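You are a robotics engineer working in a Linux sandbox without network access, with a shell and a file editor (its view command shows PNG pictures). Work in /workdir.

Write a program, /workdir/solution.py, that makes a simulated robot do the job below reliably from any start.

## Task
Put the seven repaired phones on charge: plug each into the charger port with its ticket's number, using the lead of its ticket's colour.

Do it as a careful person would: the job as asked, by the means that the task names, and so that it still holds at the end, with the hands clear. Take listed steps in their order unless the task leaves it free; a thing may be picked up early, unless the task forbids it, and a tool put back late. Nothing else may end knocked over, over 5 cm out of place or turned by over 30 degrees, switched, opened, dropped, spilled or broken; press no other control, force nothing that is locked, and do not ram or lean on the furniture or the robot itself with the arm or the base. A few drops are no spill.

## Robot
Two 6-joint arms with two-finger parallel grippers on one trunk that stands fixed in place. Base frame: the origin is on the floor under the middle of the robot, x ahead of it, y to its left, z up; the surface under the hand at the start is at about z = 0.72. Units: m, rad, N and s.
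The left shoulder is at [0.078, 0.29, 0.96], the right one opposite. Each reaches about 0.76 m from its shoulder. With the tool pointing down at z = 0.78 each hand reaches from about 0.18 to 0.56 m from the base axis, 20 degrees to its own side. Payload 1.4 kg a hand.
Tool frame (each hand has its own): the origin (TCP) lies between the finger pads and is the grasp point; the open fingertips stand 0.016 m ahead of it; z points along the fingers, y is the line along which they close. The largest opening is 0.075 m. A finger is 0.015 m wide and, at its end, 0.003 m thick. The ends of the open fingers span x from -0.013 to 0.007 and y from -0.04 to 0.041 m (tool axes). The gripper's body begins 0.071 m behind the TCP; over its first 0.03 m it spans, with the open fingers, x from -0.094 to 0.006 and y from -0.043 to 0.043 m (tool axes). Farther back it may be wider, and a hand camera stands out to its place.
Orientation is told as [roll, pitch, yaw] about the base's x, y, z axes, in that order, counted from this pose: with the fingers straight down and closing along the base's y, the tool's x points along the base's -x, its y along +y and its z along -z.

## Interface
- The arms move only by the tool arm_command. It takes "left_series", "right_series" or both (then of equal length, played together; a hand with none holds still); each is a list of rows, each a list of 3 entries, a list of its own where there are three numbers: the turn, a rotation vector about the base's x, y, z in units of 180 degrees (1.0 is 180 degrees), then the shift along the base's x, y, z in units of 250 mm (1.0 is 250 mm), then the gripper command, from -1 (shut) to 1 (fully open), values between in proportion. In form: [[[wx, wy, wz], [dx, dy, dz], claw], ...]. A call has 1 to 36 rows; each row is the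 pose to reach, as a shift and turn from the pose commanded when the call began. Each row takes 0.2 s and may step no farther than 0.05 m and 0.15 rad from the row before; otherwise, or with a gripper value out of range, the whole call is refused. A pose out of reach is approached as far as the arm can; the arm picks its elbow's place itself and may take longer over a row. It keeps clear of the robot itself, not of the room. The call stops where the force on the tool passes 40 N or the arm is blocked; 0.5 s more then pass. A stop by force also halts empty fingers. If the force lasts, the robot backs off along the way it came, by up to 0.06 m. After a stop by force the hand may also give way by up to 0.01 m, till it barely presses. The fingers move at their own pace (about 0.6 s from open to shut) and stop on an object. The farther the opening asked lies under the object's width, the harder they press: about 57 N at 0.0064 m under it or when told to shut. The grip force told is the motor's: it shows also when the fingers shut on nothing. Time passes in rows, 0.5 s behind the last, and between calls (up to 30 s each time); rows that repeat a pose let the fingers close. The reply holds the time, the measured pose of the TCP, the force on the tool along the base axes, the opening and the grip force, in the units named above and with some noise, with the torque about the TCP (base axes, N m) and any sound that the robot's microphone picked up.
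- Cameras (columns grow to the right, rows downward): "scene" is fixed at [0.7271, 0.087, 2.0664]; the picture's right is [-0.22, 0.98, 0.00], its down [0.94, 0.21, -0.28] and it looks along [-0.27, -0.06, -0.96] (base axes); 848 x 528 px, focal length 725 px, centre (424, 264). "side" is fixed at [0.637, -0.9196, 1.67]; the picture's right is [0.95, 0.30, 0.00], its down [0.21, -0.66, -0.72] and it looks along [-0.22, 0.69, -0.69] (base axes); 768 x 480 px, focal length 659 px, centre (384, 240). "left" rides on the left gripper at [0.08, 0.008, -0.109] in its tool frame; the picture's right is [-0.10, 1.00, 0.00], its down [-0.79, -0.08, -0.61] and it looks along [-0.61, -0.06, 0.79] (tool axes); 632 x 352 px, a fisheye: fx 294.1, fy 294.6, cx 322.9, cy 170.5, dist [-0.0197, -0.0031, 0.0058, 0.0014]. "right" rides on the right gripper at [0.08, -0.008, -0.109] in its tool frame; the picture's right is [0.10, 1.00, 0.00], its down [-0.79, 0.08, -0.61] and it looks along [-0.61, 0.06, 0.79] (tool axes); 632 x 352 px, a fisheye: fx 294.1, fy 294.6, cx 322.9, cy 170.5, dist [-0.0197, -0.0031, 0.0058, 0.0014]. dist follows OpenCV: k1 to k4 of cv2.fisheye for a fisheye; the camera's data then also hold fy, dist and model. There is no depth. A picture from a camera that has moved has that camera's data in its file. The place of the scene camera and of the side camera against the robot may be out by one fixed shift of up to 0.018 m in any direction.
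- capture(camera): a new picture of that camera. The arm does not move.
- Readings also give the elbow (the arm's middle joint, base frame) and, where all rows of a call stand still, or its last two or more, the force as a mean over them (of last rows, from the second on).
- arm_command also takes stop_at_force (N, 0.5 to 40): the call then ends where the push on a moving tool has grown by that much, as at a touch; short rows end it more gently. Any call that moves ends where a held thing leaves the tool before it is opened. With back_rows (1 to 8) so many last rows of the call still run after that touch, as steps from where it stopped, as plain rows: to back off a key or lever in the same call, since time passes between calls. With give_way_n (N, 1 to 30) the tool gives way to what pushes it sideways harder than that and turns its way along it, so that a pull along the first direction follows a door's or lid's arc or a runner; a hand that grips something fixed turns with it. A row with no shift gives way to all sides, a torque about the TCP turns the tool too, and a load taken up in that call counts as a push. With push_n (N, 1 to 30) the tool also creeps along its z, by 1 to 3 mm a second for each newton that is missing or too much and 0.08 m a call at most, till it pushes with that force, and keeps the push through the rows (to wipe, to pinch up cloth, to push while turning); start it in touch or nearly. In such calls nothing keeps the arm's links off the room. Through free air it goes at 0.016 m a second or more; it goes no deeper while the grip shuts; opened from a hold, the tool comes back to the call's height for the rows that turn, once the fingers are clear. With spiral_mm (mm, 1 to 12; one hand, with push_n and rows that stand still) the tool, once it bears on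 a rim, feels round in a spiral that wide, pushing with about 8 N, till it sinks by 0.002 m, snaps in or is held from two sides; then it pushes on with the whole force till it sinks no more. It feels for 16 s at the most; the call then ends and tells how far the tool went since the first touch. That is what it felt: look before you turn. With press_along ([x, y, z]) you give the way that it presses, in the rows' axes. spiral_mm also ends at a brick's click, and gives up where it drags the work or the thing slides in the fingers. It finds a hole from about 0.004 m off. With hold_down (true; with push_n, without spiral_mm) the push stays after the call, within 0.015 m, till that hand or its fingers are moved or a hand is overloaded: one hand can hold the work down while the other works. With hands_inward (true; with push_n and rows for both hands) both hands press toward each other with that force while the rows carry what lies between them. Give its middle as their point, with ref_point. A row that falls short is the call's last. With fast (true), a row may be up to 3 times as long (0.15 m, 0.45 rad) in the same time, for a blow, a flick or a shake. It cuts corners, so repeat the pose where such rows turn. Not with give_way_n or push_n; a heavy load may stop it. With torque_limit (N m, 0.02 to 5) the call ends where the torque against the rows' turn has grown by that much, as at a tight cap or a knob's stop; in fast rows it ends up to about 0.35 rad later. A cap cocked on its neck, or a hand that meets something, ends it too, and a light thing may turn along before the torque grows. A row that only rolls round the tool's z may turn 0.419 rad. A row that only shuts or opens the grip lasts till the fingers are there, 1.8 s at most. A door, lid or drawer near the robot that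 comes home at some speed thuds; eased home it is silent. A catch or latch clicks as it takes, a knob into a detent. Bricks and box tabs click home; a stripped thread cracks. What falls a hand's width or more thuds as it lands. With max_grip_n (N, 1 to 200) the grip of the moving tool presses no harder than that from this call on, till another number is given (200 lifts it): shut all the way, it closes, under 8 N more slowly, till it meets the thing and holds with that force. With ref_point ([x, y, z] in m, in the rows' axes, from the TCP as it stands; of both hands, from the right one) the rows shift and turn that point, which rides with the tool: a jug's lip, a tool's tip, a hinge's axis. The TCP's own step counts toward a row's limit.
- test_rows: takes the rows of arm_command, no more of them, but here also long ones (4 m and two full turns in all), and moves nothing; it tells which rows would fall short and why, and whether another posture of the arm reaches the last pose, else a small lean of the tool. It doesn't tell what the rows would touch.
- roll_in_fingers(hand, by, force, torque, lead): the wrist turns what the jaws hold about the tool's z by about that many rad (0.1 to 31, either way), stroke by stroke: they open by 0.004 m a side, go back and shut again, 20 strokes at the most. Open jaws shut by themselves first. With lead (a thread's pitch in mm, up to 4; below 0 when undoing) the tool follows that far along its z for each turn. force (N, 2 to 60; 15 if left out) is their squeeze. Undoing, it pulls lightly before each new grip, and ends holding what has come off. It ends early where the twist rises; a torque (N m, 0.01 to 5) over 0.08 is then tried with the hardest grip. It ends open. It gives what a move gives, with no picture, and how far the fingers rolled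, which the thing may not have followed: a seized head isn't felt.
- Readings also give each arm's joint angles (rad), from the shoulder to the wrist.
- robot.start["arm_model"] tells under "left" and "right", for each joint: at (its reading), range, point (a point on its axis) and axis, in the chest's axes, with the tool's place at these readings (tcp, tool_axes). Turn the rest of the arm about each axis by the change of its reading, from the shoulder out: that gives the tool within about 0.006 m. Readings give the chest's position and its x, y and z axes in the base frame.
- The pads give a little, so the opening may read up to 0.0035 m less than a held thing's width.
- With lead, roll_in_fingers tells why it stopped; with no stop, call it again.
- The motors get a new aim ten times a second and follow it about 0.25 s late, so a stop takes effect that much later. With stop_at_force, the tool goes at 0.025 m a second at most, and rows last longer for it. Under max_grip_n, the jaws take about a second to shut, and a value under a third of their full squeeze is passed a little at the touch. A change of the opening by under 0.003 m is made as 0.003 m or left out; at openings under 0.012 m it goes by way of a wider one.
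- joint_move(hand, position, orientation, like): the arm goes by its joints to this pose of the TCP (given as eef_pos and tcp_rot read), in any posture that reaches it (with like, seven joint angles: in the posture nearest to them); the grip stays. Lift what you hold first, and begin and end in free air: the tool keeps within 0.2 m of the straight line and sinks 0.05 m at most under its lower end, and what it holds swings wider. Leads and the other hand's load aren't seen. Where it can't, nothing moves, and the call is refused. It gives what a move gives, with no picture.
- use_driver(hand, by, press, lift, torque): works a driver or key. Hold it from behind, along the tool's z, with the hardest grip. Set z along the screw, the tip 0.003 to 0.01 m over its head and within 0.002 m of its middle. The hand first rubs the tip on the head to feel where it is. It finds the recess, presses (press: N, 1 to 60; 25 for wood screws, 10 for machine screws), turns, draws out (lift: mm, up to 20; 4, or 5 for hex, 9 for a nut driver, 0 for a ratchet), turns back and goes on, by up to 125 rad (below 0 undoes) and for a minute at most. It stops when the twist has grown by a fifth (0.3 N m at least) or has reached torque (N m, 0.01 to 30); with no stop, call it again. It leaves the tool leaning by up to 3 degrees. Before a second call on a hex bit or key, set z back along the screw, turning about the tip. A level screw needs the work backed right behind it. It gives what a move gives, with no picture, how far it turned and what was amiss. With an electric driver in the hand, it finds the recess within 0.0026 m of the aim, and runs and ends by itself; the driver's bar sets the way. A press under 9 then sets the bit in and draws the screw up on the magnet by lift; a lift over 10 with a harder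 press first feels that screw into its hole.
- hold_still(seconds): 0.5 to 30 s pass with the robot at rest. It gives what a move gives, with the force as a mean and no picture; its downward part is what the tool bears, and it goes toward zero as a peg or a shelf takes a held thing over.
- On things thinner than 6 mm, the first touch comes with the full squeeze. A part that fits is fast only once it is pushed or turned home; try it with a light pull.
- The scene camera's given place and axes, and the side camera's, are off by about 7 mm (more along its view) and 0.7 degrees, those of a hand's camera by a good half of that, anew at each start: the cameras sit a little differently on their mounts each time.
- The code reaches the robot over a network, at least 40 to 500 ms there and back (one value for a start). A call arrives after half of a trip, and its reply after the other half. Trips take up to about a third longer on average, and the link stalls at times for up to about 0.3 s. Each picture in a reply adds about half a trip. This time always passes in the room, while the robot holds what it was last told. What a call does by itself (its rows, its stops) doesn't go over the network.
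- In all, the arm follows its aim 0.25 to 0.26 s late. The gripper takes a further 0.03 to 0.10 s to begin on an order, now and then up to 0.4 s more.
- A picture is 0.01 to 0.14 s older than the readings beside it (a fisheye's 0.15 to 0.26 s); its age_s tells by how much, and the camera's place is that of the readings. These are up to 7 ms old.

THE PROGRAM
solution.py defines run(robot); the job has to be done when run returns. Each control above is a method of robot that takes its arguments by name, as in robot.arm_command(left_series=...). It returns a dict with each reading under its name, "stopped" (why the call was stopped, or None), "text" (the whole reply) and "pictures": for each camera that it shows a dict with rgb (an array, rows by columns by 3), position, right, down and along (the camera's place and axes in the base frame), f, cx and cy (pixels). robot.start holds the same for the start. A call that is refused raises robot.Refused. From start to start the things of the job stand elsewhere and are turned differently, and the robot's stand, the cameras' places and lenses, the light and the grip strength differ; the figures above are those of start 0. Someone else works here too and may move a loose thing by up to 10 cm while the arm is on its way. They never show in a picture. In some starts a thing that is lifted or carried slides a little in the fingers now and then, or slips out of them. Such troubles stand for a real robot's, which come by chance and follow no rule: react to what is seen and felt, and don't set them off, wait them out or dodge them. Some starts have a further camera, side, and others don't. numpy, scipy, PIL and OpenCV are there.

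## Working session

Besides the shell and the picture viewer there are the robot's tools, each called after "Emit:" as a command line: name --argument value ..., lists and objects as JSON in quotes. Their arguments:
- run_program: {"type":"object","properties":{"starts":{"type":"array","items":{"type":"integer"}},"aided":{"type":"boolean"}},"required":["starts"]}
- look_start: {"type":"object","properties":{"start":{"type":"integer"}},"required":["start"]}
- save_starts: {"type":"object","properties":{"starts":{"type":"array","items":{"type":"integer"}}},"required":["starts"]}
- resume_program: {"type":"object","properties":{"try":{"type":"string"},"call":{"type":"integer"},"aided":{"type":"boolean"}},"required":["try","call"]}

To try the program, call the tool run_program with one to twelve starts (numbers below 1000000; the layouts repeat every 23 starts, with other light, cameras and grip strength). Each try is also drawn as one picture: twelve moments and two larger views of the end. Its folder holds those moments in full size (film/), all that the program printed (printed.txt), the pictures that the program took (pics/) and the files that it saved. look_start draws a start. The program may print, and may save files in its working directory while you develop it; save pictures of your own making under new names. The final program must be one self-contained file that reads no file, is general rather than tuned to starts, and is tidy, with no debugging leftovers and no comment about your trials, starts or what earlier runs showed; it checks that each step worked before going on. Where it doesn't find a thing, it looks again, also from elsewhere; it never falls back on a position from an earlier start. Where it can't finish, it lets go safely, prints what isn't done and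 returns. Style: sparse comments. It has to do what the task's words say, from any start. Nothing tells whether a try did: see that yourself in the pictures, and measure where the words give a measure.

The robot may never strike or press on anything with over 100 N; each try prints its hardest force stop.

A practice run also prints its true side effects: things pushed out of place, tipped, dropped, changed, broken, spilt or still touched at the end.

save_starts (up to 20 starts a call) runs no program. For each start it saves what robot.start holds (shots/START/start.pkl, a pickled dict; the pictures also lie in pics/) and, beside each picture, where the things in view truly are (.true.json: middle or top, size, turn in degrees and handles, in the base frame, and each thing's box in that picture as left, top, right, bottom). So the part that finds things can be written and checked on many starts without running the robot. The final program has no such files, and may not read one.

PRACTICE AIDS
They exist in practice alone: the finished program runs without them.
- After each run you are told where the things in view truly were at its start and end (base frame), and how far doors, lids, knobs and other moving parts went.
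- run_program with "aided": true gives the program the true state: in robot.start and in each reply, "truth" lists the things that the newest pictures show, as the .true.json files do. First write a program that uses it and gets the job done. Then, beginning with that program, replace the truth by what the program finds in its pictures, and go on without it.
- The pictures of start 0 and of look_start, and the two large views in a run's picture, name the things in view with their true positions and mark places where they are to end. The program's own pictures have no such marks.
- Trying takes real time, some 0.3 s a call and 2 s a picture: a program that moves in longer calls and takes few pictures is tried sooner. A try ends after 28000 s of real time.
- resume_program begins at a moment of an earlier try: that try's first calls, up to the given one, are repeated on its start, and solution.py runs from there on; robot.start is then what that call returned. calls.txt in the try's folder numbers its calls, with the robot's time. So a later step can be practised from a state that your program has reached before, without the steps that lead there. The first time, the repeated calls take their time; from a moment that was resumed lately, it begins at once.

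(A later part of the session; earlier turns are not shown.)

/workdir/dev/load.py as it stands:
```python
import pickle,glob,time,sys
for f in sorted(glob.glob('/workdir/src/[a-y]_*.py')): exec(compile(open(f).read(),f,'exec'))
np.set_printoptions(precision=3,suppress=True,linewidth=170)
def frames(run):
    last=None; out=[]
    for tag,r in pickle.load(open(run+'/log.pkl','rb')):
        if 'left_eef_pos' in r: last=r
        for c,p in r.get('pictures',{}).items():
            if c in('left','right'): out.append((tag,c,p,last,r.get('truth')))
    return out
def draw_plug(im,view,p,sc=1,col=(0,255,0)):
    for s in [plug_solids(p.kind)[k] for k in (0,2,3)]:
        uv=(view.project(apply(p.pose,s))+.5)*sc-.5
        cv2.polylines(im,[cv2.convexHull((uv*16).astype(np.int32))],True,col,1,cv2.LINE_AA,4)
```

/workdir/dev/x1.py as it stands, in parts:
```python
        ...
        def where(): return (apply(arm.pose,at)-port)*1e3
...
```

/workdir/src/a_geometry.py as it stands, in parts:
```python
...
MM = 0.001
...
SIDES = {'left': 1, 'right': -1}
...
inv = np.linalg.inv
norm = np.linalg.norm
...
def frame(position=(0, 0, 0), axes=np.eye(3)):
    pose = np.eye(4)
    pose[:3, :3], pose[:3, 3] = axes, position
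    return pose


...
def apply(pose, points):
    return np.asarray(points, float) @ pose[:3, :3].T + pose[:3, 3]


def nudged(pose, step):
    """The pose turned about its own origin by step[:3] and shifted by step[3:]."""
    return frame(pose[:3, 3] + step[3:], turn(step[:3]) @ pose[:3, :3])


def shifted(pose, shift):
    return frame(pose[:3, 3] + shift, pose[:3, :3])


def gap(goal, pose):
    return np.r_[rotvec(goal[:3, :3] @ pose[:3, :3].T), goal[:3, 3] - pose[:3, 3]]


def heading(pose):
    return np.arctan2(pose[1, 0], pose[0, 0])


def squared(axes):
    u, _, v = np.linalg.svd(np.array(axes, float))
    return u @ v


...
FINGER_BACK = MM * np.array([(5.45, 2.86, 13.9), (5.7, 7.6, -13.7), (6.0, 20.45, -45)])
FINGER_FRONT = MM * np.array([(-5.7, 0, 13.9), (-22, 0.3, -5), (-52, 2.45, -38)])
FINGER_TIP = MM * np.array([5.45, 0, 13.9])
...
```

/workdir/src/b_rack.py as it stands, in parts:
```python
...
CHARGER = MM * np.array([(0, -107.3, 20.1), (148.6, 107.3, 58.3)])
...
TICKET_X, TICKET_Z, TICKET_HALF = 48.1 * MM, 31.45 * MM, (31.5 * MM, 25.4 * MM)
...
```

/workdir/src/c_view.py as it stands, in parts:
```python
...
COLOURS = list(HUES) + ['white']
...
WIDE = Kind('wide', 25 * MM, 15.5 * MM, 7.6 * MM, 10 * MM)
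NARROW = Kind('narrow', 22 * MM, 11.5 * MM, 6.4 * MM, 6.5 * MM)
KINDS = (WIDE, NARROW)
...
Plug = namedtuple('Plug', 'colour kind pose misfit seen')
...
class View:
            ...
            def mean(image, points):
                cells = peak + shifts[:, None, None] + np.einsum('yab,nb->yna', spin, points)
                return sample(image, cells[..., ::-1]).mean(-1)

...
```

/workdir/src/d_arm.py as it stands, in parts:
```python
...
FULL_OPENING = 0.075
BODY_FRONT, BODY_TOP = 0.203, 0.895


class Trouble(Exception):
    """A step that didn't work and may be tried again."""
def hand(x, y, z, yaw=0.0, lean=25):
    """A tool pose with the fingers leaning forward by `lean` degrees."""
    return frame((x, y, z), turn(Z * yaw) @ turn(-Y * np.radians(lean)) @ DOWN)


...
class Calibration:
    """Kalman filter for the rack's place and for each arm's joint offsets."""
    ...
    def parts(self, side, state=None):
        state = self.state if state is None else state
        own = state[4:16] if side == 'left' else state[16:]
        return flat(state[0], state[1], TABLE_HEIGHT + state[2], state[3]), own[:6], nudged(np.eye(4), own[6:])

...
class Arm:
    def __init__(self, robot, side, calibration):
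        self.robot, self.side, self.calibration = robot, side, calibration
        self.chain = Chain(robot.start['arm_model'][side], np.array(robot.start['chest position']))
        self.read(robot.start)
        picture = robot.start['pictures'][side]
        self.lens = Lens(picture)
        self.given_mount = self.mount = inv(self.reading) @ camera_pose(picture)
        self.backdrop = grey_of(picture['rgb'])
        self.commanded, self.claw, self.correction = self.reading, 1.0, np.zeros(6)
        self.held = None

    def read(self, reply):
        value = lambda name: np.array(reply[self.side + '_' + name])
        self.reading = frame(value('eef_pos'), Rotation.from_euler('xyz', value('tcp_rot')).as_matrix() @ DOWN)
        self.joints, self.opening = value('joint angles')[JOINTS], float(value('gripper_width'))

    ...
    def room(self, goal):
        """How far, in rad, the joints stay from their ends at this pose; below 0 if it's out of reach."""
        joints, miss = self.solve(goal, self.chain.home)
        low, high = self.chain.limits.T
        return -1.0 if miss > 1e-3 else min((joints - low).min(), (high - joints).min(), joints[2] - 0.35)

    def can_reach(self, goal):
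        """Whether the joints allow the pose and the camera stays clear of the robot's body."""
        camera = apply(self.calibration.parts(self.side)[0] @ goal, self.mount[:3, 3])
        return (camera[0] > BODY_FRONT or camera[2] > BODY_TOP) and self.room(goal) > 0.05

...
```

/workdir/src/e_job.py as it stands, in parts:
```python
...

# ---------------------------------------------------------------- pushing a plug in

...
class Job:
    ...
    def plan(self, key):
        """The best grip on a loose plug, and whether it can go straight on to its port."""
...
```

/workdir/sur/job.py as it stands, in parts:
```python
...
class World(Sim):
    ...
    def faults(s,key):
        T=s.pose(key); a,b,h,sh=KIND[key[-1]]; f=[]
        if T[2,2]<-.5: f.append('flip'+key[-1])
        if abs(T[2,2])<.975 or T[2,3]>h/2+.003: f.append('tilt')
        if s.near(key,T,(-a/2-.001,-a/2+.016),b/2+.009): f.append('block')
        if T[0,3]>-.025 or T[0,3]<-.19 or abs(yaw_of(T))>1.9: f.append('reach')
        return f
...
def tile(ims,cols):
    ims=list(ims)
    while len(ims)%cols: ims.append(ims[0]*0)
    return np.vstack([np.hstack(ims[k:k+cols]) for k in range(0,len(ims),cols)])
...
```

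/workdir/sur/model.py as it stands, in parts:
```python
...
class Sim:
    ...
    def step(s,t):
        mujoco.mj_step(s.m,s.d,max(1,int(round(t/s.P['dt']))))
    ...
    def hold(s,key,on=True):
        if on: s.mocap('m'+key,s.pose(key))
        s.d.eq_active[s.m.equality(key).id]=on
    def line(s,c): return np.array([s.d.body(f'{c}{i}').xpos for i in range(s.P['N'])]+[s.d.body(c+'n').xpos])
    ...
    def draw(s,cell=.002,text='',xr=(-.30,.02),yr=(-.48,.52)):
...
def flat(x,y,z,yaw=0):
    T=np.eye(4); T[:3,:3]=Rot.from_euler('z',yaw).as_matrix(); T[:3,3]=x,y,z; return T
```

```bash
cd /workdir; cp -r src src_v1; python3 - <<'EOF'
s=open('src/e_job.py').read()
i=s.index('# ---------------------------------------------------------------- pushing a plug in')
open('src/g_job.py','w').write('\n'+s[i:])
EOF
rm src/e_job.py; cat > src/e_plan.py <<'EOF'

# ---------------------------------------------------------------- grips and routes

TRAVEL_HEIGHT, CARRY_HEIGHT = 0.085, 0.05
ROOM_SIDES = (-0.50, 0.53)
WORKING_LEAN, LEANS = 25, (25, 12, 0, -10)
INSET = 3 * MM

Grip = namedtuple('Grip', 'arm lean backwards')


def tip_of(kind):
    return X * (kind.length / 2 + kind.shell)


def seated_pose(port, kind):
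    return frame(port - X * kind.length / 2)


def fingertip_height(tool):
    return apply(tool, [FINGER_TIP, FINGER_FRONT[0]])[:, 2].min()


def grip_pose(place, kind, grip, along=0.0, lift=0.0):
    """The tool pose whose fingertips stand `lift` over the table at the rear of a plug that lies at `place`."""
    tool = hand(0, 0, 0, lean=grip.lean)
    shift = X * (INSET + along - kind.length / 2 - apply(tool, FINGER_TIP)[0]) + Z * (lift - fingertip_height(tool))
    return flat(*place[:2, 3], 0, heading(place) + np.pi * grip.backwards) @ shifted(tool, shift)


def clear_of_room(tool):
    corners = np.vstack([FINGER_BACK, FINGER_FRONT + Y * FINGER_BACK]) + Y * 0.012
    x, y, z = apply(tool, np.vstack([corners, corners * [1, -1, 1], (0.09, 0, -0.11), (0, 0, -0.2)])).T
    top = np.where(abs(y) < CHARGER[1, 1] + 0.01, CHARGER[1, 2], TICKET_Z) + 4 * MM
    return not ((x > -2 * MM) & (z < top)).any() and ROOM_SIDES[0] < y.min() and y.max() < ROOM_SIDES[1]


def can_work_at(arm, tool):
    return clear_of_room(tool) and arm.can_reach(tool) and arm.can_reach(shifted(tool, Z * 0.05))


def can_insert(arm, kind, port):
    tool = shifted(grip_pose(seated_pose(port, kind), kind, Grip(arm, WORKING_LEAN, False)), Z * port[2])
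    return arm.can_reach(shifted(tool, X * 0.008)) and arm.can_reach(shifted(tool, Z * 0.04 - X * 0.04))


def centred(pose):
    """A held plug's pose in the tool's frame; the jaws centre it and square it to themselves."""
    x, y = pose[:3, 0] * [1, 0, 1], Y * np.sign(pose[1, 1])
    return frame(pose[:3, 3] * [1, 0, 1], squared(np.c_[x, y, np.cross(x, y)]))


def arch(start, goal, anchor, anchored):
    """Poses that carry a plug high enough for its lead to clear the others, without tugging the far end."""
    top = np.clip(1.3 * norm(gap(goal, start)[3:5]), CARRY_HEIGHT, 0.28 if anchored else 0.18)
    radius = 0.36 if anchored else 0.33
    poses = [nudged(start, share * gap(goal, start)) for share in np.linspace(0, 1, 9)]
    free = [np.sqrt(max(radius ** 2 - norm(pose[:2, 3] - anchor) ** 2, 0)) for pose in poses]
    return [shifted(pose, Z * (np.clip(height, CARRY_HEIGHT, top) - pose[2, 3])) for pose, height in zip(poses, free)]


# ---------------------------------------------------------------- what to move next

LEAD_LENGTH = 0.42
LOOSE_SPAN, ANCHORED_SPAN = 0.42, 0.36
PLUG_SPACING = 0.047
RESTING_X, LANES = -0.075, np.arange(-0.405, 0.43, 0.012)
PICK_COST = 0.12

Move = namedtuple('Move', 'key grip spot last')


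def twin(key):
    return key[0], NARROW if key[1] is WIDE else WIDE


def closeness(distance, scale=0.028):
    return np.exp(-(distance / scale) ** 2)


class Bench:
    """Where the plugs are and where they belong. A plug's key is its colour and kind."""

    def __init__(self, arms):
        self.arms = arms
        self.ports, self.loose, self.seated = {}, {}, set()
        self.parkings = Counter()

    def place(self, key):
        return self.loose[key].pose[:2, 3] if key in self.loose else self.ports[key][:2]

    def sides(self, colour):
        return np.array([self.ports[colour, kind][1] for kind in KINDS])

    def crossing(self, colour, points):
        """How closely this lead, once plugged in, passes the points, and whether it loops round them."""
        middle, half = self.sides(colour).mean(), np.ptp(self.sides(colour)) / 2
        depth, angles = np.sqrt(max(2 * (LEAD_LENGTH / np.pi) ** 2 - half ** 2, 1e-4)), np.linspace(0, np.pi, 50)
        loop = np.c_[-0.033 - depth * np.sin(angles), middle + half * np.cos(angles)]
        inside = norm(np.minimum(points - [-0.033, middle], [0, 1]) / [depth, half], axis=-1) < 1
        return closeness(norm(points[..., None, :] - loop, axis=-1).min(-1)), inside

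    def hindrance(self, colour, owner, points):
        """The harm of plugging in one lead while another's plugs lie at the points: covered or hooked."""
        near, inside = self.crossing(colour, points)
        return near + inside * (0.1 + 6 * abs(self.sides(colour).mean() - self.sides(owner).mean()))

    def parking_places(self, colour, colours):
        """Pairs of places for a lead's ends, which of them are ports, and the cost of going there."""
        keys = [(colour, kind) for kind in KINDS]
        now, ports = np.array([self.place(key)[1] for key in keys]), self.sides(colour)
        pairs = [(y + PLUG_SPACING / 2, y - PLUG_SPACING / 2) for y in LANES]
        for shift in (PLUG_SPACING, -PLUG_SPACING):
            pairs += [(ports[0], ports[0] + shift), (ports[1] + shift, ports[1])]
        ys = np.array([pair for pair in pairs if all(
            y == port for y, port, key in zip(pair, ports, keys) if key in self.seated)])
        plugged, points = ys == ports, np.dstack([0 * ys + RESTING_X, ys])
        picks = ~plugged + 1.5 * (abs(ys - now) + abs(ports - ys) - abs(ports - now))
        cost = PICK_COST * (picks.sum(1) + (ys[:, 0] < ys[:, 1]))
        for other in {key[0] for key in self.ports} - {colour}:
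            if other in colours:
                low, high = sorted(self.place((other, kind))[1] for kind in KINDS)
                cost += 3 * closeness(np.maximum(low - ys.max(1), ys.min(1) - high).clip(0), 0.022)
            else:
                cost += (self.crossing(other, points)[0] * ~plugged).sum(1)
        return points, plugged, cost

    def next_errand(self, colours):
        """A lead and a target for each end, None being its port.

        Leads are plugged in so that they come to lie over the fewest loose plugs;
        where that isn't enough, one lead is first laid out of the way."""
        orders = np.array(list(itertools.permutations(range(len(colours)))))
        rank = orders.argsort(1)
        before = rank[:, :, None] < rank[:, None, :]
        cover = np.array([[sum(self.hindrance(first, second, self.place((second, kind))) for kind in KINDS
                               if first != second and (second, kind) in self.loose)
                           for second in colours] for first in colours])
        totals = (before * cover).sum((1, 2))
        least, first = totals.min(), orders[totals.argmin(), 0]
        errand = colours[first], dict.fromkeys(KINDS)
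        for k, colour in enumerate(colours):
            if cover[first].sum() < PICK_COST or self.parkings[colour] >= 2:
                continue
            points, plugged, cost = self.parking_places(colour, colours)
            instead = np.array([(self.hindrance(other, colour, points) * ~plugged).sum(1) for other in colours])
            cost += (totals[:, None] + before[:, :, k] @ (instead - cover[:, k, None])).min(0)
            if cost.min() < least:
                least, best = cost.min(), cost.argmin()
                errand = colour, {kind: None if port else spot for kind, spot, port in zip(KINDS, points[best], plugged[best])}
        self.parkings[errand[0]] += any(target is not None for target in errand[1].values())
        return errand

    def grips(self, key):
        plug = self.loose[key]
        for lean, backwards in sorted(itertools.product(LEANS, (False, True)), key=lambda item: item[1]):
            grips = [Grip(arm, lean, backwards) for arm in self.arms]
            yield from (grip for grip in grips if can_work_at(grip.arm, grip_pose(plug.pose, plug.kind, grip)))

    def moves(self, key, target):
        """For each arm, the farthest it can take this end toward its target, with the move's worth."""
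        here, other, anchored = self.place(key), self.place(twin(key)), twin(key) in self.seated
        goal = self.ports[key][:2] if target is None else target
        span, side = ANCHORED_SPAN if anchored else LOOSE_SPAN, 1 if key[1] is WIDE else -1
        first_grips = {grip.arm: grip for grip in reversed(list(self.grips(key)))}
        for arm, grip in first_grips.items():
            low, high = max(arm.range[0], other[1] - span), min(arm.range[1], other[1] + span)
            last = low <= goal[1] <= high and (target is not None or can_insert(arm, key[1], self.ports[key]))
            if last:
                swap = max(0, side * (other[1] - goal[1]) + 0.02) * (not anchored)
                worth = 0.3 + abs(goal[1] - here[1]) / 4 - 3 * swap - 0.3 * closeness(goal[1] - other[1])
                if target is not None or grip[1:] == (WORKING_LEAN, False):
                    yield worth, Move(key, grip, target, True)
                else:
                    yield worth - 0.1, Move(key, grip, np.array([RESTING_X, here[1]]), False)
            y = np.clip(goal[1], low + 0.015, high - 0.015)
            if not anchored and side * (y - other[1]) < PLUG_SPACING:
                y = other[1] + side * PLUG_SPACING
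            gain = abs(goal[1] - here[1]) - abs(goal[1] - y)
            yield (gain / 4 if gain > 0.03 else -1), Move(key, grip, np.array([RESTING_X, y]), False)

    def next_move(self, colour, targets):
        options = [option for kind, target in targets.items() for option in self.moves((colour, kind), target)]
        return max(options, key=lambda option: option[0], default=(0, None))[1]

    def resting_spots(self, arm, held, wish):
        """Poses in which the arm could lay the held plug down, with their cost, the cheapest first."""
        key = held[:2]
        other, span = self.place(twin(key)), ANCHORED_SPAN if twin(key) in self.seated else LOOSE_SPAN
        others = np.array([self.place(k) for k in self.ports if k != key])
        spots = []
        for x, y in itertools.product(np.arange(-0.155, -0.05, 0.01), wish[1] + np.arange(-0.15, 0.151, 0.01)):
            if norm([x, y] - other) < span and arm.range[0] < y < arm.range[1]:
                crowd = closeness(norm((others - [x, y]) * [0.6, 1], axis=1), 0.025).sum()
                spots.append((abs(y - wish[1]) + 0.7 * abs(x - wish[0]) + 0.5 * crowd, x, y))
        for yaw in (0, 0.6, -0.6, 1.2, -1.2, 1.7, -1.7):
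            poses = [(cost, flat(x, y, held.kind.height / 2, yaw)) for cost, x, y in sorted(spots)]
            if any(can_work_at(arm, pose @ inv(held.pose)) for _, pose in poses[:40:4]):
                return poses
        raise Trouble('there is no place to lay it')


def clearest(spots, arm, held, clutter):
    """The best of the spots, given how cluttered each looks."""
    cost = lambda spot: spot[0] + clutter(spot[1], np.arange(-26, 24, 2), np.arange(-20, 21, 2), held.colour)
    for _, pose in sorted(spots, key=cost):
        if can_work_at(arm, pose @ inv(held.pose)):
            return pose
    raise Trouble('there is no place to lay it')
EOF
python3 - <<'EOF'
s=open('/workdir/src/d_arm.py').read()
s=s.replace("BODY_FRONT, BODY_TOP = 0.203, 0.895\n","BODY_FRONT, BODY_TOP = 0.203, 0.895\nRANGES = {'left': (-0.16, 0.47), 'right': (-0.45, 0.20)}\n")
s=s.replace("        self.robot, self.side, self.calibration = robot, side, calibration\n","        self.robot, self.side, self.calibration, self.range = robot, side, calibration, RANGES[side]\n")
s=s.replace("""        \"\"\"Whether the joints allow the pose and the camera stays clear of the robot's body.\"\"\"
        camera = apply(self.calibration.parts(self.side)[0] @ goal, self.mount[:3, 3])
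        return (camera[0] > BODY_FRONT or camera[2] > BODY_TOP) and self.room(goal) > 0.05""","""        \"\"\"Whether the joints allow the pose, clear of the robot's body and of the other, parked hand.\"\"\"
        camera = apply(self.calibration.parts(self.side)[0] @ goal, self.mount[:3, 3])
        inward = SIDES[self.side] * (goal[1, 3] - self.range[self.side == 'right'])
        return (camera[0] > BODY_FRONT or camera[2] > BODY_TOP) and inward > 0 and self.room(goal) > 0.05""")
open('/workdir/src/d_arm.py','w').write(s)
EOF
cat > sur/plan.py <<'EOF'
# the real planner on my cable model
import sys,os; exec(open('/workdir/dev/load.py').read())
sys.path.insert(0,'/workdir/sur'); import job as J, model as M
START=pickle.load(open('/workdir/shots/0/start.pkl','rb'))
class R: start=START
K=lambda key:key[0]+key[1].name[0]
def layout(seed):
    g=np.random.default_rng(seed); rack=g.uniform(.44,.55),g.uniform(-.15,.04); o=g.uniform(-.02,.02); x0=g.uniform(-.11,-.07); zs=g.permutation(7)
    return rack,{c:(np.clip(x0+g.uniform(-.045,.045),.285-rack[0],-.045),y+o+g.uniform(-.012,.012),g.uniform(-.45,.45),.004+.0075*zs[i]) for i,(c,y) in enumerate(J.NOM.items())}
class W(J.World):
    def __init__(s,seed):
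        s.rack,L=layout(seed); M.Sim.__init__(s,L,M.PAR); s.step(1.); s.log=[]; s.film=[]; s.stat=Counter()
        cal=Calibration(); cal.state[:2]=s.rack; s.b=b=Bench([Arm(R,side,cal) for side in SIDES])
        for c in J.NOM:
            for k in KINDS: b.ports[c,k]=J.PORT[K((c,k))][:3,3]+X*k.length/2
    def see(s):
        for key in s.b.ports:
            if key not in s.b.seated:
                T=s.pose(K(key)); s.b.loose[key]=Plug(*key,flat(*T[:2,3],key[1].height/2,heading(T)),0,1)
    def clutter(s,pose,xs,ys,ignore):
        q=s.points(ignore+'w'); own=norm(q[:,None]-s.line(ignore)[None],axis=2).min(1)<.02; q=apply(inv(pose),q[~own&(q[:,2]<.03)])/MM
        return ((q[:,0]>xs[0])&(q[:,0]<xs[-1])&(abs(q[:,1])<ys[-1])).sum()*4.4*4/(np.ptp(xs)*np.ptp(ys))
    def do(s,mv):
        b=s.b; key=mv.key; k=K(key); arm=mv.grip.arm; f=s.faults(k); f=[x for x in f if x!='reach']
        for x in f: s.stat[x]+=1
        s.stat['picks']+=1; s.stat['bad']+=bool(set(f)-{'flipn','flipw'})
        plug=b.loose[key]; held=plug._replace(pose=inv(grip_pose(plug.pose,key[1],mv.grip))@plug.pose)
        if mv.spot is None: G=shifted(J.PORT[k],-.03*X)
        else: G=clearest(b.resting_spots(arm,held,mv.spot),arm,held,s.clutter)
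        s.log.append(k[0].upper()+k[-1]+('' if mv.spot is None else '%d'%(G[1,3]*100))+arm.side[0]+(':'+','.join(f) if f else ''))
        Fl=np.diag([1,-1,-1,1.]) if s.pose(k)[2,2]<0 else np.eye(4); s.hold(k)
        s.go(k,*[p@Fl for p in arch(plug.pose,G,b.place(twin(key)),twin(key) in b.seated)+[G]],speed=.18)
        if mv.spot is None: s.go(k,J.PORT[k]@Fl); s.fixed.add(k); b.seated.add(key); del b.loose[key]; s.step(.2)
        else: s.step(.2); s.hold(k,False); s.step(.4)
        s.film.append(s.draw(.003,s.log[-1])); s.see()
    def run(s):
        b=s.b; s.see(); s.film.append(s.draw(.003))
        while len(b.seated)<14 and s.stat['picks']<40:
            colour,targets=b.next_errand([c for c in COLOURS if any((c,k) not in b.seated for k in KINDS)])
            targets={k:t for k,t in targets.items() if (colour,k) not in b.seated}
            while targets and s.stat['picks']<40:
                mv=b.next_move(colour,targets)
                if mv is None: s.log.append(colour+':STUCK'); s.stat['stuck']+=1; return
                s.do(mv)
                if mv.last: del targets[mv.key[1]]
        s.stat['hook']=int(sum(v>1.5 for v in s.peak.values()))
def one(seed):
    w=W(seed)
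    try: w.run()
    except Trouble as e: w.log.append('TROUBLE:%s'%e); w.stat['stuck']+=1
    cv2.imwrite('/workdir/v/s%d.png'%seed,J.tile(w.film,4))
    print(seed,'(%.2f %.2f)'%w.rack,' '.join(w.log),{k:round(float(v)) for k,v in w.peak.items() if v>1.5} or '',flush=True); return w.stat
if __name__=='__main__':
    from multiprocessing import Pool
    with Pool(2) as p: S=p.map(one,range(int(sys.argv[1]),int(sys.argv[2])),1)
    print(dict(sum(S,Counter())))
EOF
export OMP_NUM_THREADS=1 OPENBLAS_NUM_THREADS=1; time python3 sur/plan.py 0 6
```

```text
1 (0.50 0.03) On-35r On-41r Ow-36r Wwr Wn0r Rw44l Rn38l Wn0l Ywr Ynr Bn-12l Bwl Bnr Rnl Rw27l Gw44l Gnl Rwl Wnl:block Gwl Pwr Pn13r Pnl:tilt Owr Onr 
0 (0.51 -0.10) On-36r On-41r Ow-36r Gn8l Gwl Gn13r:block Pn-32r Pw-26r Pn-32r Pw-27r Wwl Wn18r Wnl Ywr Ynr Bn-9l Bw-4l:block Bnr Bwr Rnl Rwl Gnl Pwr Pnr Owr Onr {'greenw': 3}
3 (0.45 -0.11) On-32r On-39r Ow-34r Gn12r Gwl Pn-30r Pw-25r Ww20l Wn15r Ywr Ynr Bn-6l Bn-11r Bw-6l Wnl Wwl Rnl Rwl Gnl Pwr Pnr Bnr Bwr Owr Onr 
2 (0.47 -0.09) On-32r On-39r Ow-34r Wwr Wn0r Pn-30r Pw-24r Pn-29r Pw-25r Wn0r Ynr Yw-19r Bn-6l Bw-2l Bw-4r:flipw,block Bn-11r:flipn Bw-6r:flipw Gwl Gnl Wnl Pwr Pnr:block Bnr:flipn Bwr:flipw Ywr Owr Onr Rn35l Rnl:tilt Rwl 
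4 (0.54 -0.05) On-32r On-38r Ow-33r:tilt Gn3l Gwl Pn-28r Pw-24r Gn13r Wwr Wnl Ywr Ynr Bn-7l Bn-11r Bw-5l Rnl Rwl Gnl Pwr Pn14r Pnl:tilt Bnr Bwr Owr Onr 
5 (0.53 0.00) On-33r On-39r Ow-34r:block Wwl Wn0r Wn0r Ynr Yw-20r Bn-11l Bw-6l Gwl Gnl Wnl Pwr Pn10r Pn13l:block Pnl:tilt Bn-29r Bw-26r Ywr Rnl Rwl Bwr Bnr Owr Onr 
{'picks': 157, 'bad': 12, 'block': 7, 'hook': 1, 'tilt': 5, 'flipw': 3, 'flipn': 2}
real	3m54.726s
user	7m20.278s
sys	0m0.344s
```

```bash
cd /workdir; python3 - <<'EOF'
s=open('src/e_plan.py').read()
i,j=s.index("    def crossing(self"),s.index("    def grips(self")
s=s[:i]+'''    def crossing(self, colour, point):
        """How closely this lead, once plugged in, passes the point, and whether it loops round it."""
        middle, half = self.sides(colour).mean(), np.ptp(self.sides(colour)) / 2
        depth, angles = np.sqrt(max(2 * (LEAD_LENGTH / np.pi) ** 2 - half ** 2, 1e-4)), np.linspace(0, np.pi, 50)
        loop = np.c_[-0.033 - depth * np.sin(angles), middle + half * np.cos(angles)]
        return closeness(norm(point - loop, axis=1).min()), abs(point[1] - middle) < half

    def hindrance(self, colour, other):
        """The harm of plugging one lead in over another's loose plugs, which would be covered or hook on it."""
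        hook = 0.4 + 4 * abs(self.sides(colour).mean() - self.sides(other).mean())
        crossings = [self.crossing(colour, self.place(key)) for key in self.loose if key[0] == other]
        return sum(near + hook * inside for near, inside in crossings)

    def crowding(self, colour, lane, colours):
        """How much other leads are in the way of laying this one down round y = lane."""
        total = 0
        for other in {key[0] for key in self.ports} - {colour}:
            ys = [self.place((other, kind))[1] for kind in KINDS]
            if other in colours:
                total += 3 * closeness(max(min(ys) - lane, lane - max(ys), SPACING / 2) - SPACING / 2, 0.018)
            else:
                total += sum(self.crossing(other, spot)[0] for spot in resting_pair(lane))
        return total

    def next_errand(self, colours):
        """A lead and a target for each end, None being its port.

        A lead is plugged in at both ends only when it won't lie over loose ones. Till then the leads
        are sorted: each goes to its phone once there is room, or aside to make room."""
        options = []
        for colour in colours:
            others = [other for other in colours if other != colour]
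            options.append((sum(self.hindrance(colour, other) for other in others), colour, (None, None)))
            nuisance = sum(self.hindrance(other, colour) for other in others)
            if nuisance < 0.4 or self.sortings[colour] >= 2 or any((colour, kind) in self.seated for kind in KINDS):
                continue
            now, middle = np.mean([self.place((colour, kind))[1] for kind in KINDS]), self.sides(colour).mean()
            lane = self.sides(colour)[1] + SPACING / 2
            options.append((0.45 + self.crowding(colour, lane, colours), colour, (resting_pair(lane)[0], None)))
            for lane in LANES[abs(LANES - now) > 0.07]:
                detour = abs(lane - now) + abs(middle - lane) - abs(middle - now)
                cost = 0.8 + self.crowding(colour, lane, colours) + 0.3 * detour - 0.01 * nuisance
                cost += 0.1 * sum(self.crossing(other, spot)[0] for other in others for spot in resting_pair(lane))
                options.append((cost, colour, resting_pair(lane)))
        _, colour, targets = min(options, key=lambda option: option[0])
        self.sortings[colour] += targets[0] is not None
        return colour, {kind: target for kind, target in zip(KINDS, targets) if (colour, kind) not in self.seated}

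'''+s[j:]
s=s.replace("PLUG_SPACING","SPACING").replace("self.parkings","self.sortings").replace("PICK_COST = 0.12\n","").replace("np.arange(-0.405, 0.43, 0.012)","np.arange(-0.405, 0.43, 0.01)")
s=s.replace("def closeness(distance, scale=0.028):\n    return np.exp(-(distance / scale) ** 2)\n","def closeness(distance, scale=0.022):\n    return np.exp(-(distance / scale) ** 2)\n\n\ndef resting_pair(lane):\n    return np.array([(RESTING_X, lane + SPACING / 2), (RESTING_X, lane - SPACING / 2)])\n")
s=s.replace("    return np.array([(RESTING_X, lane + SPACING / 2), (RESTING_X, lane - SPACING / 2)])","    return tuple(np.array([RESTING_X, lane + side * SPACING / 2]) for side in (1, -1))")
open('src/e_plan.py','w').write(s)
EOF
export OMP_NUM_THREADS=1 OPENBLAS_NUM_THREADS=1; time python3 sur/plan.py 0 8
```

```text
0 (0.51 -0.10) Rnl Rw36l Gw44l Gnl Pw10r Pnr Pw20l Onr Ow-27r Pwr:tilt,block Wwl Wn18r Wnl Ywr Ynr Owr Bn-8l Bw-4l:block Bnr blue:STUCK 
1 (0.50 0.03) Rnl Rw36l Gw44l Gnl Pw9r Pn10r Pw18l Pnl Onr Ow-27r Pwl Bn-12l Bw2l Bn-38r Bw-37r:tilt,block Bn-41r:flipn Wwr Wnl Rwl:block Gwl Ywr Ynr Owr Bwr:flipw Bnr:tilt 
2 (0.47 -0.09) Yw-10r Ynr On-32r On-38r Ow-34r Ww6r Wn1r Ywr Bn-6l Bw-4l Rn36l Rnl Rw36l Gw44l Gnl Wwl Wnl:block Rwl Gwl Pwr Pnr Bnr Bwr Owr Onr 
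3 (0.45 -0.11) Yw-10r Ynr On-32r On-37r Ow-33r Gn8r Gw13l Bn19l Bw24l Rnl Rw36l Gw44l Gnl Bn12l Bw17l Ww28l Wnl Ywr Pw-5r Pn-10r Pn-25r Pw-20r Pwr Pnr Owr Onr Bnr Bwr Wwl Rwl Gwl 
4 (0.54 -0.05) Yw-10r Ynr On-32r On-36r Ow-32r:tilt Ww6r Wn1r Ywr Bn-7l Bw-4l Rnl Rw36l Gw44l Gnl Wwl Wnl:block Rwl Gwl Pwr Pn14r:block Pnl:tilt Bnr Bwr Owr:flipw,tilt,block Onr 
6 (0.50 -0.08) Pn-39r Pw-34r Bn0l Bw5l Bn-28r blue:STUCK 
5 (0.53 0.00) On-33r On-38r Ow-34r Ww6l Wn1r Yw-10l Ynr Ywr Bn-10l Bw-5l Bnr Bwr Rnl Rw36l Gw44l Gnl Wwl Wnl:block Pwr Pn10r:block Pnl:tilt Owr Onr Rwl Gwl 
7 (0.51 0.02) Yw-12r Ynr On-32r On-38r Ow-34r Ww6r Wn1r Ywr Bn-10l Bwl Bnr Rnl Rw36l Gw44l Gnl Wwl Wnl:block Pwr Pn14r:block Pnl Onr:flipn,tilt,block Owr:tilt Rwl Gwl 
{'picks': 179, 'bad': 18, 'tilt': 9, 'block': 13, 'stuck': 2, 'flipn': 2, 'flipw': 2}
real	4m51.560s
user	8m38.739s
sys	0m0.347s
```

```bash
cd /workdir; cat > sur/h2.py <<'EOF'
exec(open('/workdir/sur/plan.py').read().split("if __name__")[0])
def scripted(text):
    def nxt(b,colours):
        w=text.split()[b.sortings['n']]; b.sortings['n']+=1; c=J.C[w[0]]
        t=(None,None) if len(w)==1 else (resting_pair(b.sides(c)[1]+SPACING/2)[0],None) if w[1]=='p' else resting_pair(float(w[1:]))
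        return c,dict(zip(KINDS,t))
    Bench.next_errand=nxt
if __name__=='__main__':
    scripted(sys.argv[3])
    from multiprocessing import Pool
    with Pool(2) as p: S=p.map(one,range(int(sys.argv[1]),int(sys.argv[2])),1)
    print(dict(sum(S,Counter())))
EOF
export OMP_NUM_THREADS=1 OPENBLAS_NUM_THREADS=1; time python3 sur/h2.py 0 8 "P-0.40 Op B0.06 Rp Gp Wp Y B O W R G P"
```

```text
1 (0.50 0.03) Pn-42r Pw-36r Onr Ow-27r Bn3l Bw8l Rnl Rw36l Gw44l Gnl Ww28l Wnl Ywr Ynr Bnr:flipn Bwl:tilt Owr Wwl Rwl Gwl Pwr Pn13r Pnl:tilt 
0 (0.51 -0.10) Pn-42r Pw-36r Onr Ow-27r Bn3l Bw5l:block Rnl Rw36l Gw44l Gnl Ww28l Wnl Ywr Ynr Bnr Bwr:flipw,tilt,block Owr Wwl Rwl:block Gwl Pwr Pnr 
2 (0.47 -0.09) Pn-42r Pw-36r Onr Ow-27r Bn3l Bw8l Rn36l Rnl Rw36l Gw44l Gnl:block Ww28l Wnl Ywr Ynr Bnr blue:STUCK 
3 (0.45 -0.11) Pn-42r Pw-36r Onr Ow-27r Bn3l Bw8l Rnl Rw36l Gw44l Gnl Ww28l Wnl Ywr Ynr Bnr Bwr Owr Wwl Rwl Gwl Pwr Pnr 
4 (0.54 -0.05) Pn-42r Pw-36r Onr Ow-27r Bn4l Bw9l Rnl Rw36l Gw44l Gnl Ww28l Wnl Ywr Ynr Bnr Bwr Owr Wwl Rwl:block Gwl Pwr Pn14r Pnl:tilt 
5 (0.53 0.00) Pn-42r Pw-36r Onr Ow-27r Bn3l Bw8l Rnl Rw36l Gw44l Gnl:block Ww28l Wnl Ywl Ynr Bn3r Bnr blue:STUCK 
7 (0.51 0.02) Pn-42r Pw-36r Onr Ow-27r Bn3l Bw8l Rnl Rw36l Gw44l Gnl:block Ww28l Wnl Ywr Ynr Bn4r Bn4r Bnr blue:STUCK 
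6 (0.50 -0.08) Pn-42r Pw-36r Onr Ow-27r Bn3l Bw8l Rnl Rw36l Gw44l Gnl Ww18r:tilt,block Wn13r:block Ww28l Wnl Ywr:block Ynr Bnr Bwr orange:STUCK 
{'picks': 157, 'bad': 13, 'block': 10, 'flipw': 1, 'tilt': 5, 'flipn': 1, 'stuck': 4}
real	3m52.295s
user	7m28.496s
sys	0m0.323s
```

```bash
cd /workdir; python3 -c "
import cv2,numpy as np
a=cv2.imread('v/s0.png'); b=cv2.imread('v/s5.png'); cv2.imwrite('v/a.png',np.vstack([a,b[106:]]))"
```

```text
(no output)
```

View /workdir/v/a.png

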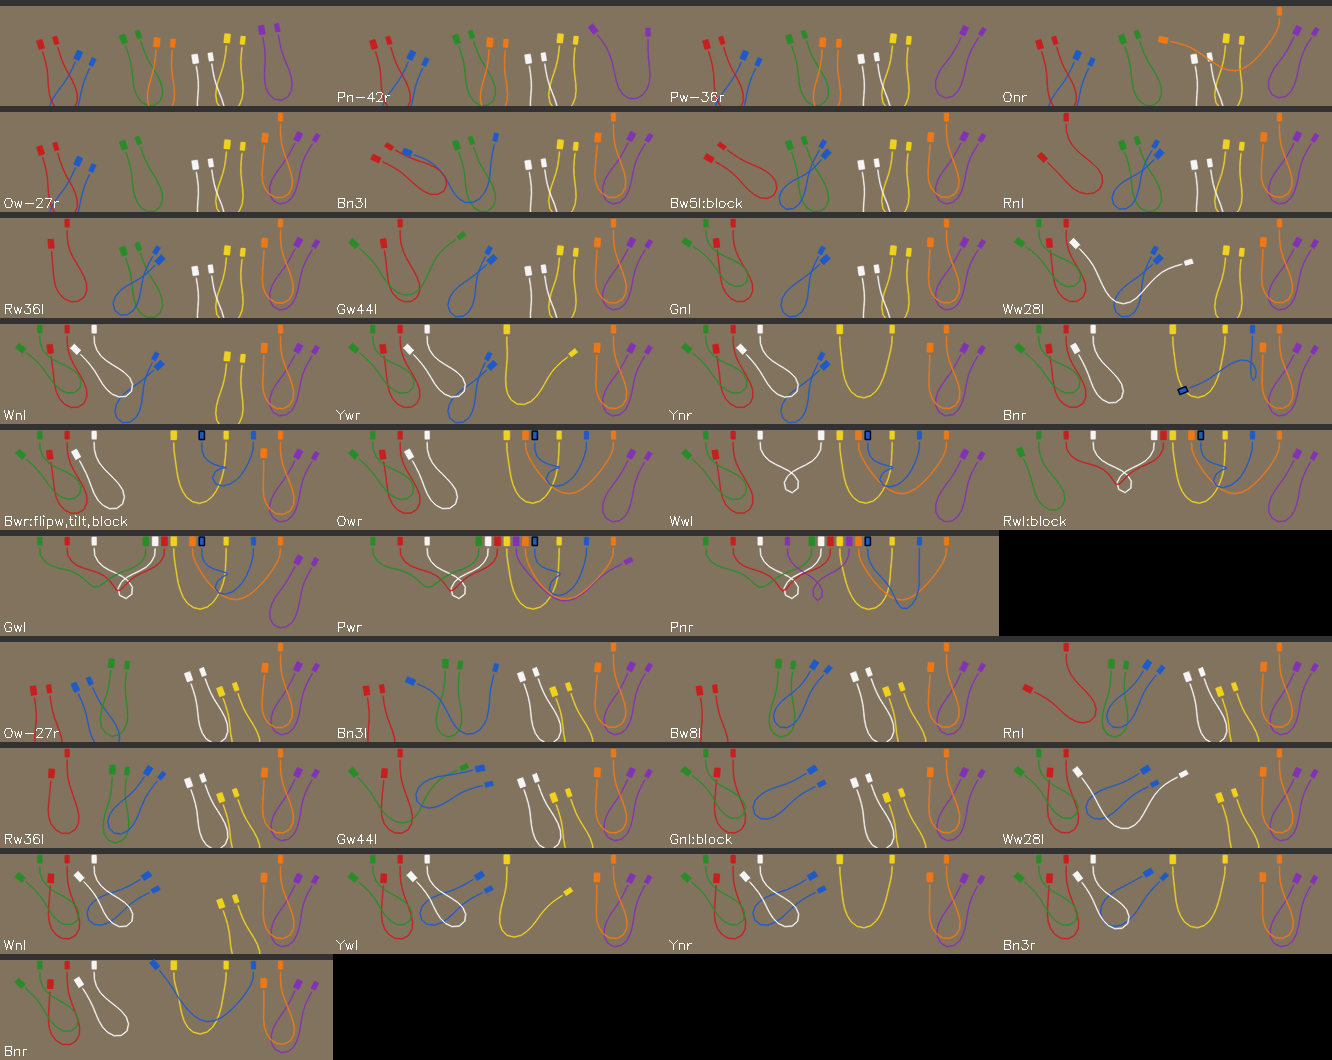

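```bash
cd /workdir; cat > sur/e2.py <<'EOF'
import sys; sys.path.insert(0,'/workdir/sur'); from model import *
from multiprocessing import Pool
yaw_of=lambda T:np.arctan2(T[1,0],T[0,0])
def carry(s,key,G,top=.18,R=.33,back=0,steer=0,over=0,gain=1.3):
    o=key[:-1]+'wn'[key[-1]=='w']; A=s.pose(key); O=s.pose(o)[:3,3]; D=np.linalg.norm(G[:2,3]-A[:2,3]); h=np.clip(gain*D,.05,top); sg=np.sign(G[1,3]-A[1,3]); path=[]
    E=G[:3,3]+[0,sg*over,0]
    for t in np.linspace(0,1,9):
        p=A[:3,3]*(1-t)+E*t; p[0]=min(p[0],-back) if back and t>0 else p[0]; d=np.linalg.norm(p[:2]-O[:2])
        path.append(flat(p[0],p[1],np.clip(np.sqrt(max(R*R-d*d,0)),.05,h),yaw_of(A)*(1-t)-sg*steer*t))
    path.append(flat(p[0],p[1],.045,-sg*steer))
    s.go(key,*path,flat(*G[:2,3],max(G[2,3],.03)),G,speed=.18)
def first(a):
    y0,D,k=a; s=Sim({'red':(-.08,0,y0,.004)}); s.step(.3); s.hold('redn'); B=s.pose('redw'); G=flat(-.042,B[1,3]-D,.025)
    carry(s,'redn',G,**k); G[0,3]=-.012; s.go('redn',G); s.step(.5); T=s.pose('redw')
    return [*(T[:2,3]-B[:2,3])*1e3,np.degrees(yaw_of(T)),T[2,2]<.9]
def both(a):
    y0,D,k=a; s=Sim({'red':(-.08,0,y0,.004)}); s.step(.3)
    for key,G,kk in (('redn',flat(-.075,-D-.0235,.0035),{}),('redw',flat(-.075,-D+.0235,.004),k)):
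        s.hold(key); carry(s,key,G,**kk); s.step(.2); s.hold(key,False); s.step(.4)
    N,W=s.pose('redn'),s.pose('redw')
    return [(s.line('red')[10,1]+D)*1e3,(N[0,3]+.075)*1e3,(N[1,3]+D+.0235)*1e3,np.degrees(yaw_of(N)),np.degrees(yaw_of(W)),min(N[2,2],W[2,2])<.9]
np.set_printoptions(precision=0,suppress=True,linewidth=200)
if __name__=='__main__':
  with Pool(2) as p:
    print('first: dx dy yaw bad for D=.15 .25 .33 .41')
    for k in ({},dict(top=.12),dict(top=.07),dict(back=.12),dict(back=.15,top=.14),dict(R=.28),dict(R=.28,back=.12),dict(steer=.7),dict(steer=-.7)):
        r=np.array(p.map(first,[(y,D,k) for D in(.15,.25,.33,.41) for y in(-.4,0,.4)])).reshape(4,3,4); print('%-30s'%k,*[np.r_[q[:,0].max(),q[:,1:3].mean(0),q[:,3].sum()] for q in r])
    print('both: bulb ndx ndy nyaw wyaw bad for D=.13 .22 .33')
    for k in ({},dict(top=.22,gain=2),dict(steer=.7),dict(steer=1.1),dict(over=.05),dict(over=.09),dict(over=.05,steer=.7),dict(steer=.7,top=.12)):
        r=np.array(p.map(both,[(y,D,k) for D in(.13,.22,.33) for y in(-.4,0,.4)])).reshape(3,3,6); print('%-30s'%k,*[np.r_[q[:,:5].mean(0),q[:,5].sum()] for q in r])
EOF
export OMP_NUM_THREADS=1 OPENBLAS_NUM_THREADS=1; time python3 sur/e2.py
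```

```text
first: dx dy yaw bad for D=.15 .25 .33 .41
{}                             [11.  8. 45.  0.] [22. -7. 52.  0.] [17. -3. 68.  0.] [  9. -67.  72.   0.]
{'top': 0.12}                  [ 9. 10. 45.  0.] [ 7. 11. 60.  0.] [ 5.  7. 71.  0.] [ -3. -66.  74.   0.]
{'top': 0.07}                  [ 8.  7. 32.  0.] [ 5.  9. 55.  0.] [-1.  4. 71.  0.] [ -6. -65.  75.   0.]
{'back': 0.12}                 [ 5. -1. 31.  0.] [  9. -18.  47.   0.] [  7. -20.  65.   0.] [-18. -87.  72.   0.]
{'back': 0.15, 'top': 0.14}    [ 3. -6. 32.  0.] [-0. -4. 52.  0.] [ -9. -27.  66.   0.] [-34. -95.  74.   0.]
{'R': 0.28}                    [11.  8. 45.  0.] [14.  4. 58.  0.] [10.  2. 69.  0.] [  1. -66.  74.   0.]
{'R': 0.28, 'back': 0.12}      [ 5. -1. 31.  0.] [ 8. -3. 51.  0.] [ -2. -13.  68.   0.] [-24. -86.  74.   0.]
{'steer': 0.7}                 [ 8. -0. 45.  0.] [ 16. -52.  48.   0.] [ 14. -51.  61.   0.] [   3. -134.   63.    0.]
{'steer': -0.7}                [12.  7. 37.  0.] [19.  2. 50.  0.] [14.  2. 69.  0.] [ 11. -57.  76.   0.]
both: bulb ndx ndy nyaw wyaw bad for D=.13 .22 .33
{}                             [105.  -0.  -2. -37. -34.   0.] [139.  -4.   2. -47. -46.   0.] [137.  -5.   3. -46. -45.   0.]
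{'top': 0.22, 'gain': 2}       [ 91.  -1.  -7. -35. -30.   0.] [ 64.  -4. -15. -27. -19.   0.] [ 70.  -5. -12. -27. -21.   0.]
{'steer': 0.7}                 [ 37.   9.  -8. -18. -14.   0.] [-57.  22. -17.  10.  10.   0.] [-64.  23. -15.  13.  13.   0.]
{'steer': 1.1}                 [-85.  32.  -7.  21.  20.   0.] [-110.   51.   -8.   26.   28.    0.] [-111.   51.   -8.   26.   28.    0.]
{'over': 0.05}                 [19.  6. -8. -9. -7.  0.] [-53.   8. -10.  17.  12.   0.] [-54.   8.  -8.  18.  12.   0.]
{'over': 0.09}                 [-78.  10.  -8.  27.  21.   0.] [-76.  13. -16.  23.  20.   0.] [-76.  12. -14.  24.  20.   0.]
{'over': 0.05, 'steer': 0.7}   [-83.  24. -11.  23.  21.   0.] [-88.  30. -10.  23.  21.   0.] [-87.  31. -13.  22.  21.   0.]
{'steer': 0.7, 'top': 0.12}    [ 60.   3.  -5. -23. -19.   0.] [104.  -2.  -5. -38. -34.   0.] [107.  -1.  -3. -38. -36.   0.]
real	0m52.565s
user	1m36.837s
sys	0m0.221s
```

```bash
cd /workdir; python3 - <<'EOF'
s=open('src/e_plan.py').read()
i,j=s.index("def arch("),s.index("# ---------------------------------------------------------------- what to move next")
s=s[:i]+'''def arch(start, goal, anchor, anchored, overshoot=0.0):
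    """Poses that carry a plug high enough for its lead to clear the others, without tugging the far end.

    The lead's bight trails behind; going a little too far lays it down straight."""
    way = gap(goal, start)
    nearing = norm(goal[:2, 3] - anchor) < 0.1
    top = np.clip(1.3 * abs(way[4]), CARRY_HEIGHT, 0.28 if anchored else 0.19 if nearing else 0.13)
    way[4] += np.clip(way[4] / 4, -overshoot, overshoot) * nearing
    route = []
    for share in np.linspace(0, 1, 9):
        pose = nudged(start, share * way)
        if 0 < share < 1 and abs(way[4]) > 0.1:
            pose[0, 3] = min(pose[0, 3], -0.11)
        free = np.sqrt(max((0.36 if anchored else 0.32) ** 2 - norm(pose[:2, 3] - anchor) ** 2, 0))
        pose[2, 3] = np.clip(free, CARRY_HEIGHT, top)
        route.append(pose)
    return route + [shifted(route[-1], Z * (0.045 - route[-1][2, 3])), shifted(goal, Z * max(0, 0.03 - goal[2, 3]))]


'''+s[j:]
open('src/e_plan.py','w').write(s)
s=open('sur/plan.py').read()
s=s.replace("twin(key) in b.seated)+[G]]","twin(key) in b.seated,0 if mv.spot is None else .03)+[G]]")
open('sur/plan.py','w').write(s)
s=open('sur/h2.py').read()
s=s.replace("if w[1]=='p' else","if w[1]=='p' else (np.array([RESTING_X,b.sides(c)[1]-.042]),None) if w[1]=='q' else (None,np.array([RESTING_X,b.sides(c)[0]+.047])) if w[1]=='c' else")
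s=s.replace("return c,dict(zip(KINDS,t))","return c,dict(zip(KINDS,t))")
open('sur/h2.py','w').write(s)
EOF
export OMP_NUM_THREADS=1 OPENBLAS_NUM_THREADS=1; python3 sur/h2.py 0 8 "P-0.40 Op B0.06 Rp Gp Wp Y B O W R G P"; mkdir -p v/h2; cp v/s?.png v/h2;  python3 sur/h2.py 0 8 "P-0.40 Op W0.06 Y B O Rp Gp W R G P"
```

```text
0 (0.51 -0.10) Pn-42r Pw-36r Onr Ow-27r Bn3l Bw5l Rnl Rw36l Gw44l Gnl Ww28l Wnl Ywr Ynr Bnr Bwr Owr Wwl Rwl Gwl Pwr Pnr 
1 (0.50 0.03) Pn-42r Pw-36r Onr Ow-27r Bn3l Bw8l Rnl Rw36l Gw44l Gnl Ww28l Wnl Ywr Ynr Bnr Bwl Owr Wwl Rwl Gwl Pwr Pn13r Pnl:tilt 
3 (0.45 -0.11) Pn-42r Pw-37r Onr Ow-27r Bn3l Bw8l Rnl Rw36l Gw44l Gnl Ww28l Wnl Ywr Ynr Bnr Bwr Owr Wwl Rwl Gwl Pwr Pnr 
2 (0.47 -0.09) Pn-42r Pw-36r Onr Ow-27r Bn3l Bw8l Rn36l Rnl Rw36l Gw44l Gnl Ww28l Wnl Ywr Ynr Bnr Bwr Owr Wwl Rwl Gwl Pwr Pnr 
4 (0.54 -0.05) Pn-42r Pw-36r Onr Ow-27r Bn4l Bw9l Rnl Rw36l Gw44l Gnl Ww28l Wnl Ywr Ynr Bnr Bwr Owr Wwl Rwl Gwl Pwr Pn14r Pnl:tilt 
5 (0.53 0.00) Pn-42r Pw-36r Onr Ow-27r Bn3l Bw8l Rnl Rw36l Gw44l:flipw Gnl Ww28l Wnl Ywl Ynr Bnr Bwr Owr Wwl Rwl Gwl Pwr Pn9r Pnl:block 
6 (0.50 -0.08) Pn-42r Pw-36r Onr Ow-27r Bn3l Bw8l Rnl Rw36l Gw44l Gnl Ww18r:block Wn13r:block Ww28l Wnl Ywr Ynr Bnr Bwr orange:STUCK 
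7 (0.51 0.02) Pn-42r Pw-36r Onr Ow-27r Bn3l Bw8l Rnl Rw36l Gw44l Gnl Ww28l Wnl Ywr Ynr Bnr Bwl Owr Wwl Rwl Gwl Pwr Pn13r Pnl:tilt 
{'picks': 177, 'bad': 6, 'tilt': 3, 'flipw': 1, 'block': 3, 'stuck': 1}
1 (0.50 0.03) Pn-42r Pw-36r Onr Ow-27r Ww6r Wn0r Ywr Ynr Bn-12l Bwl Bnr Owr Rnl Rw36l Gw44l Gnl Wwl Wnl:block Rwl Gwl Pwr Pn13r Pnl:tilt 
0 (0.51 -0.10) Pn-42r Pw-36r Onr Ow-27r Ww5l Wn0r Ywr Ynr Bn-9l Bw-5l Bnr Bwr Owr Rnl Rw36l Gw44l Gnl Wwl Wn18r:block Wnl Rwl Gwl Pwr Pnr 
3 (0.45 -0.11) Pn-42r Pw-37r Onr Ow-27r Ww8r Wn2r Ywr Ynr Bn-6l Bw-3l Bnr Bwr Owr Rnl Rw36l Gw44l Gnl Wwr Wnl Rwl Gwl Pwr Pnr 
2 (0.47 -0.09) Pn-42r Pw-36r Onr Ow-27r Ww8r Wn2r Ywr Ynr Bn-10l Bw-4l Bnr Bwr Owr Rn36l Rnl Rw36l Gw44l Gnl Wwl Wnl Rwl Gwl Pwr Pnr 
4 (0.54 -0.05) Pn-42r Pw-36r Onr Ow-27r Ww8r Wn2r Ywr Ynr Bn-7l Bw-3l Bnr Bwr Owr Rnl Rw36l Gw44l Gnl Wwl Wnl Rwl Gwl Pwr Pn14r Pnl:tilt 
5 (0.53 0.00) Pn-42r Pw-36r Onr Ow-27r Ww8l Wn2r Ywl Ynr Bn-10l Bw-5l Bnr Bwr Owr Rnl Rw36l Gw44l:flipw Gnl Wwl Wnl Rwl Gwl Pwr Pn10r Pnl:block 
7 (0.51 0.02) Pn-42r Pw-36r Onr Ow-27r Ww8r Wn2r Ywr Ynr Bn-10l Bwl Bnr Owr Rnl Rw36l Gw44l Gnl Wwl Wnl Rwl Gwl Pwr Pn13r Pnl:tilt 
6 (0.50 -0.08) Pn-42r Pw-36r Onr Ow-27r Ww8r:tilt,block Wn3r Ywr:block Ynr Bn-9l Bw-5l Bnr Bwr:tilt,block Owr:block Rnl Rw36l Gw44l Gnl Wwl Wn2l Wn7l Wnl Rwl Gwl Pwr Pnr {'bluew': 7}
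{'picks': 190, 'bad': 10, 'block': 7, 'tilt': 5, 'flipw': 1, 'hook': 1}
```

```bash
cd /workdir; python3 -c "
import cv2,numpy as np
a=cv2.imread('v/h2/s6.png'); b=cv2.imread('v/h2/s1.png'); cv2.imwrite('v/a.png',np.vstack([a[:106*2],a[106*3:106*6],b[-106:]]))"
```

```text
(no output)
```

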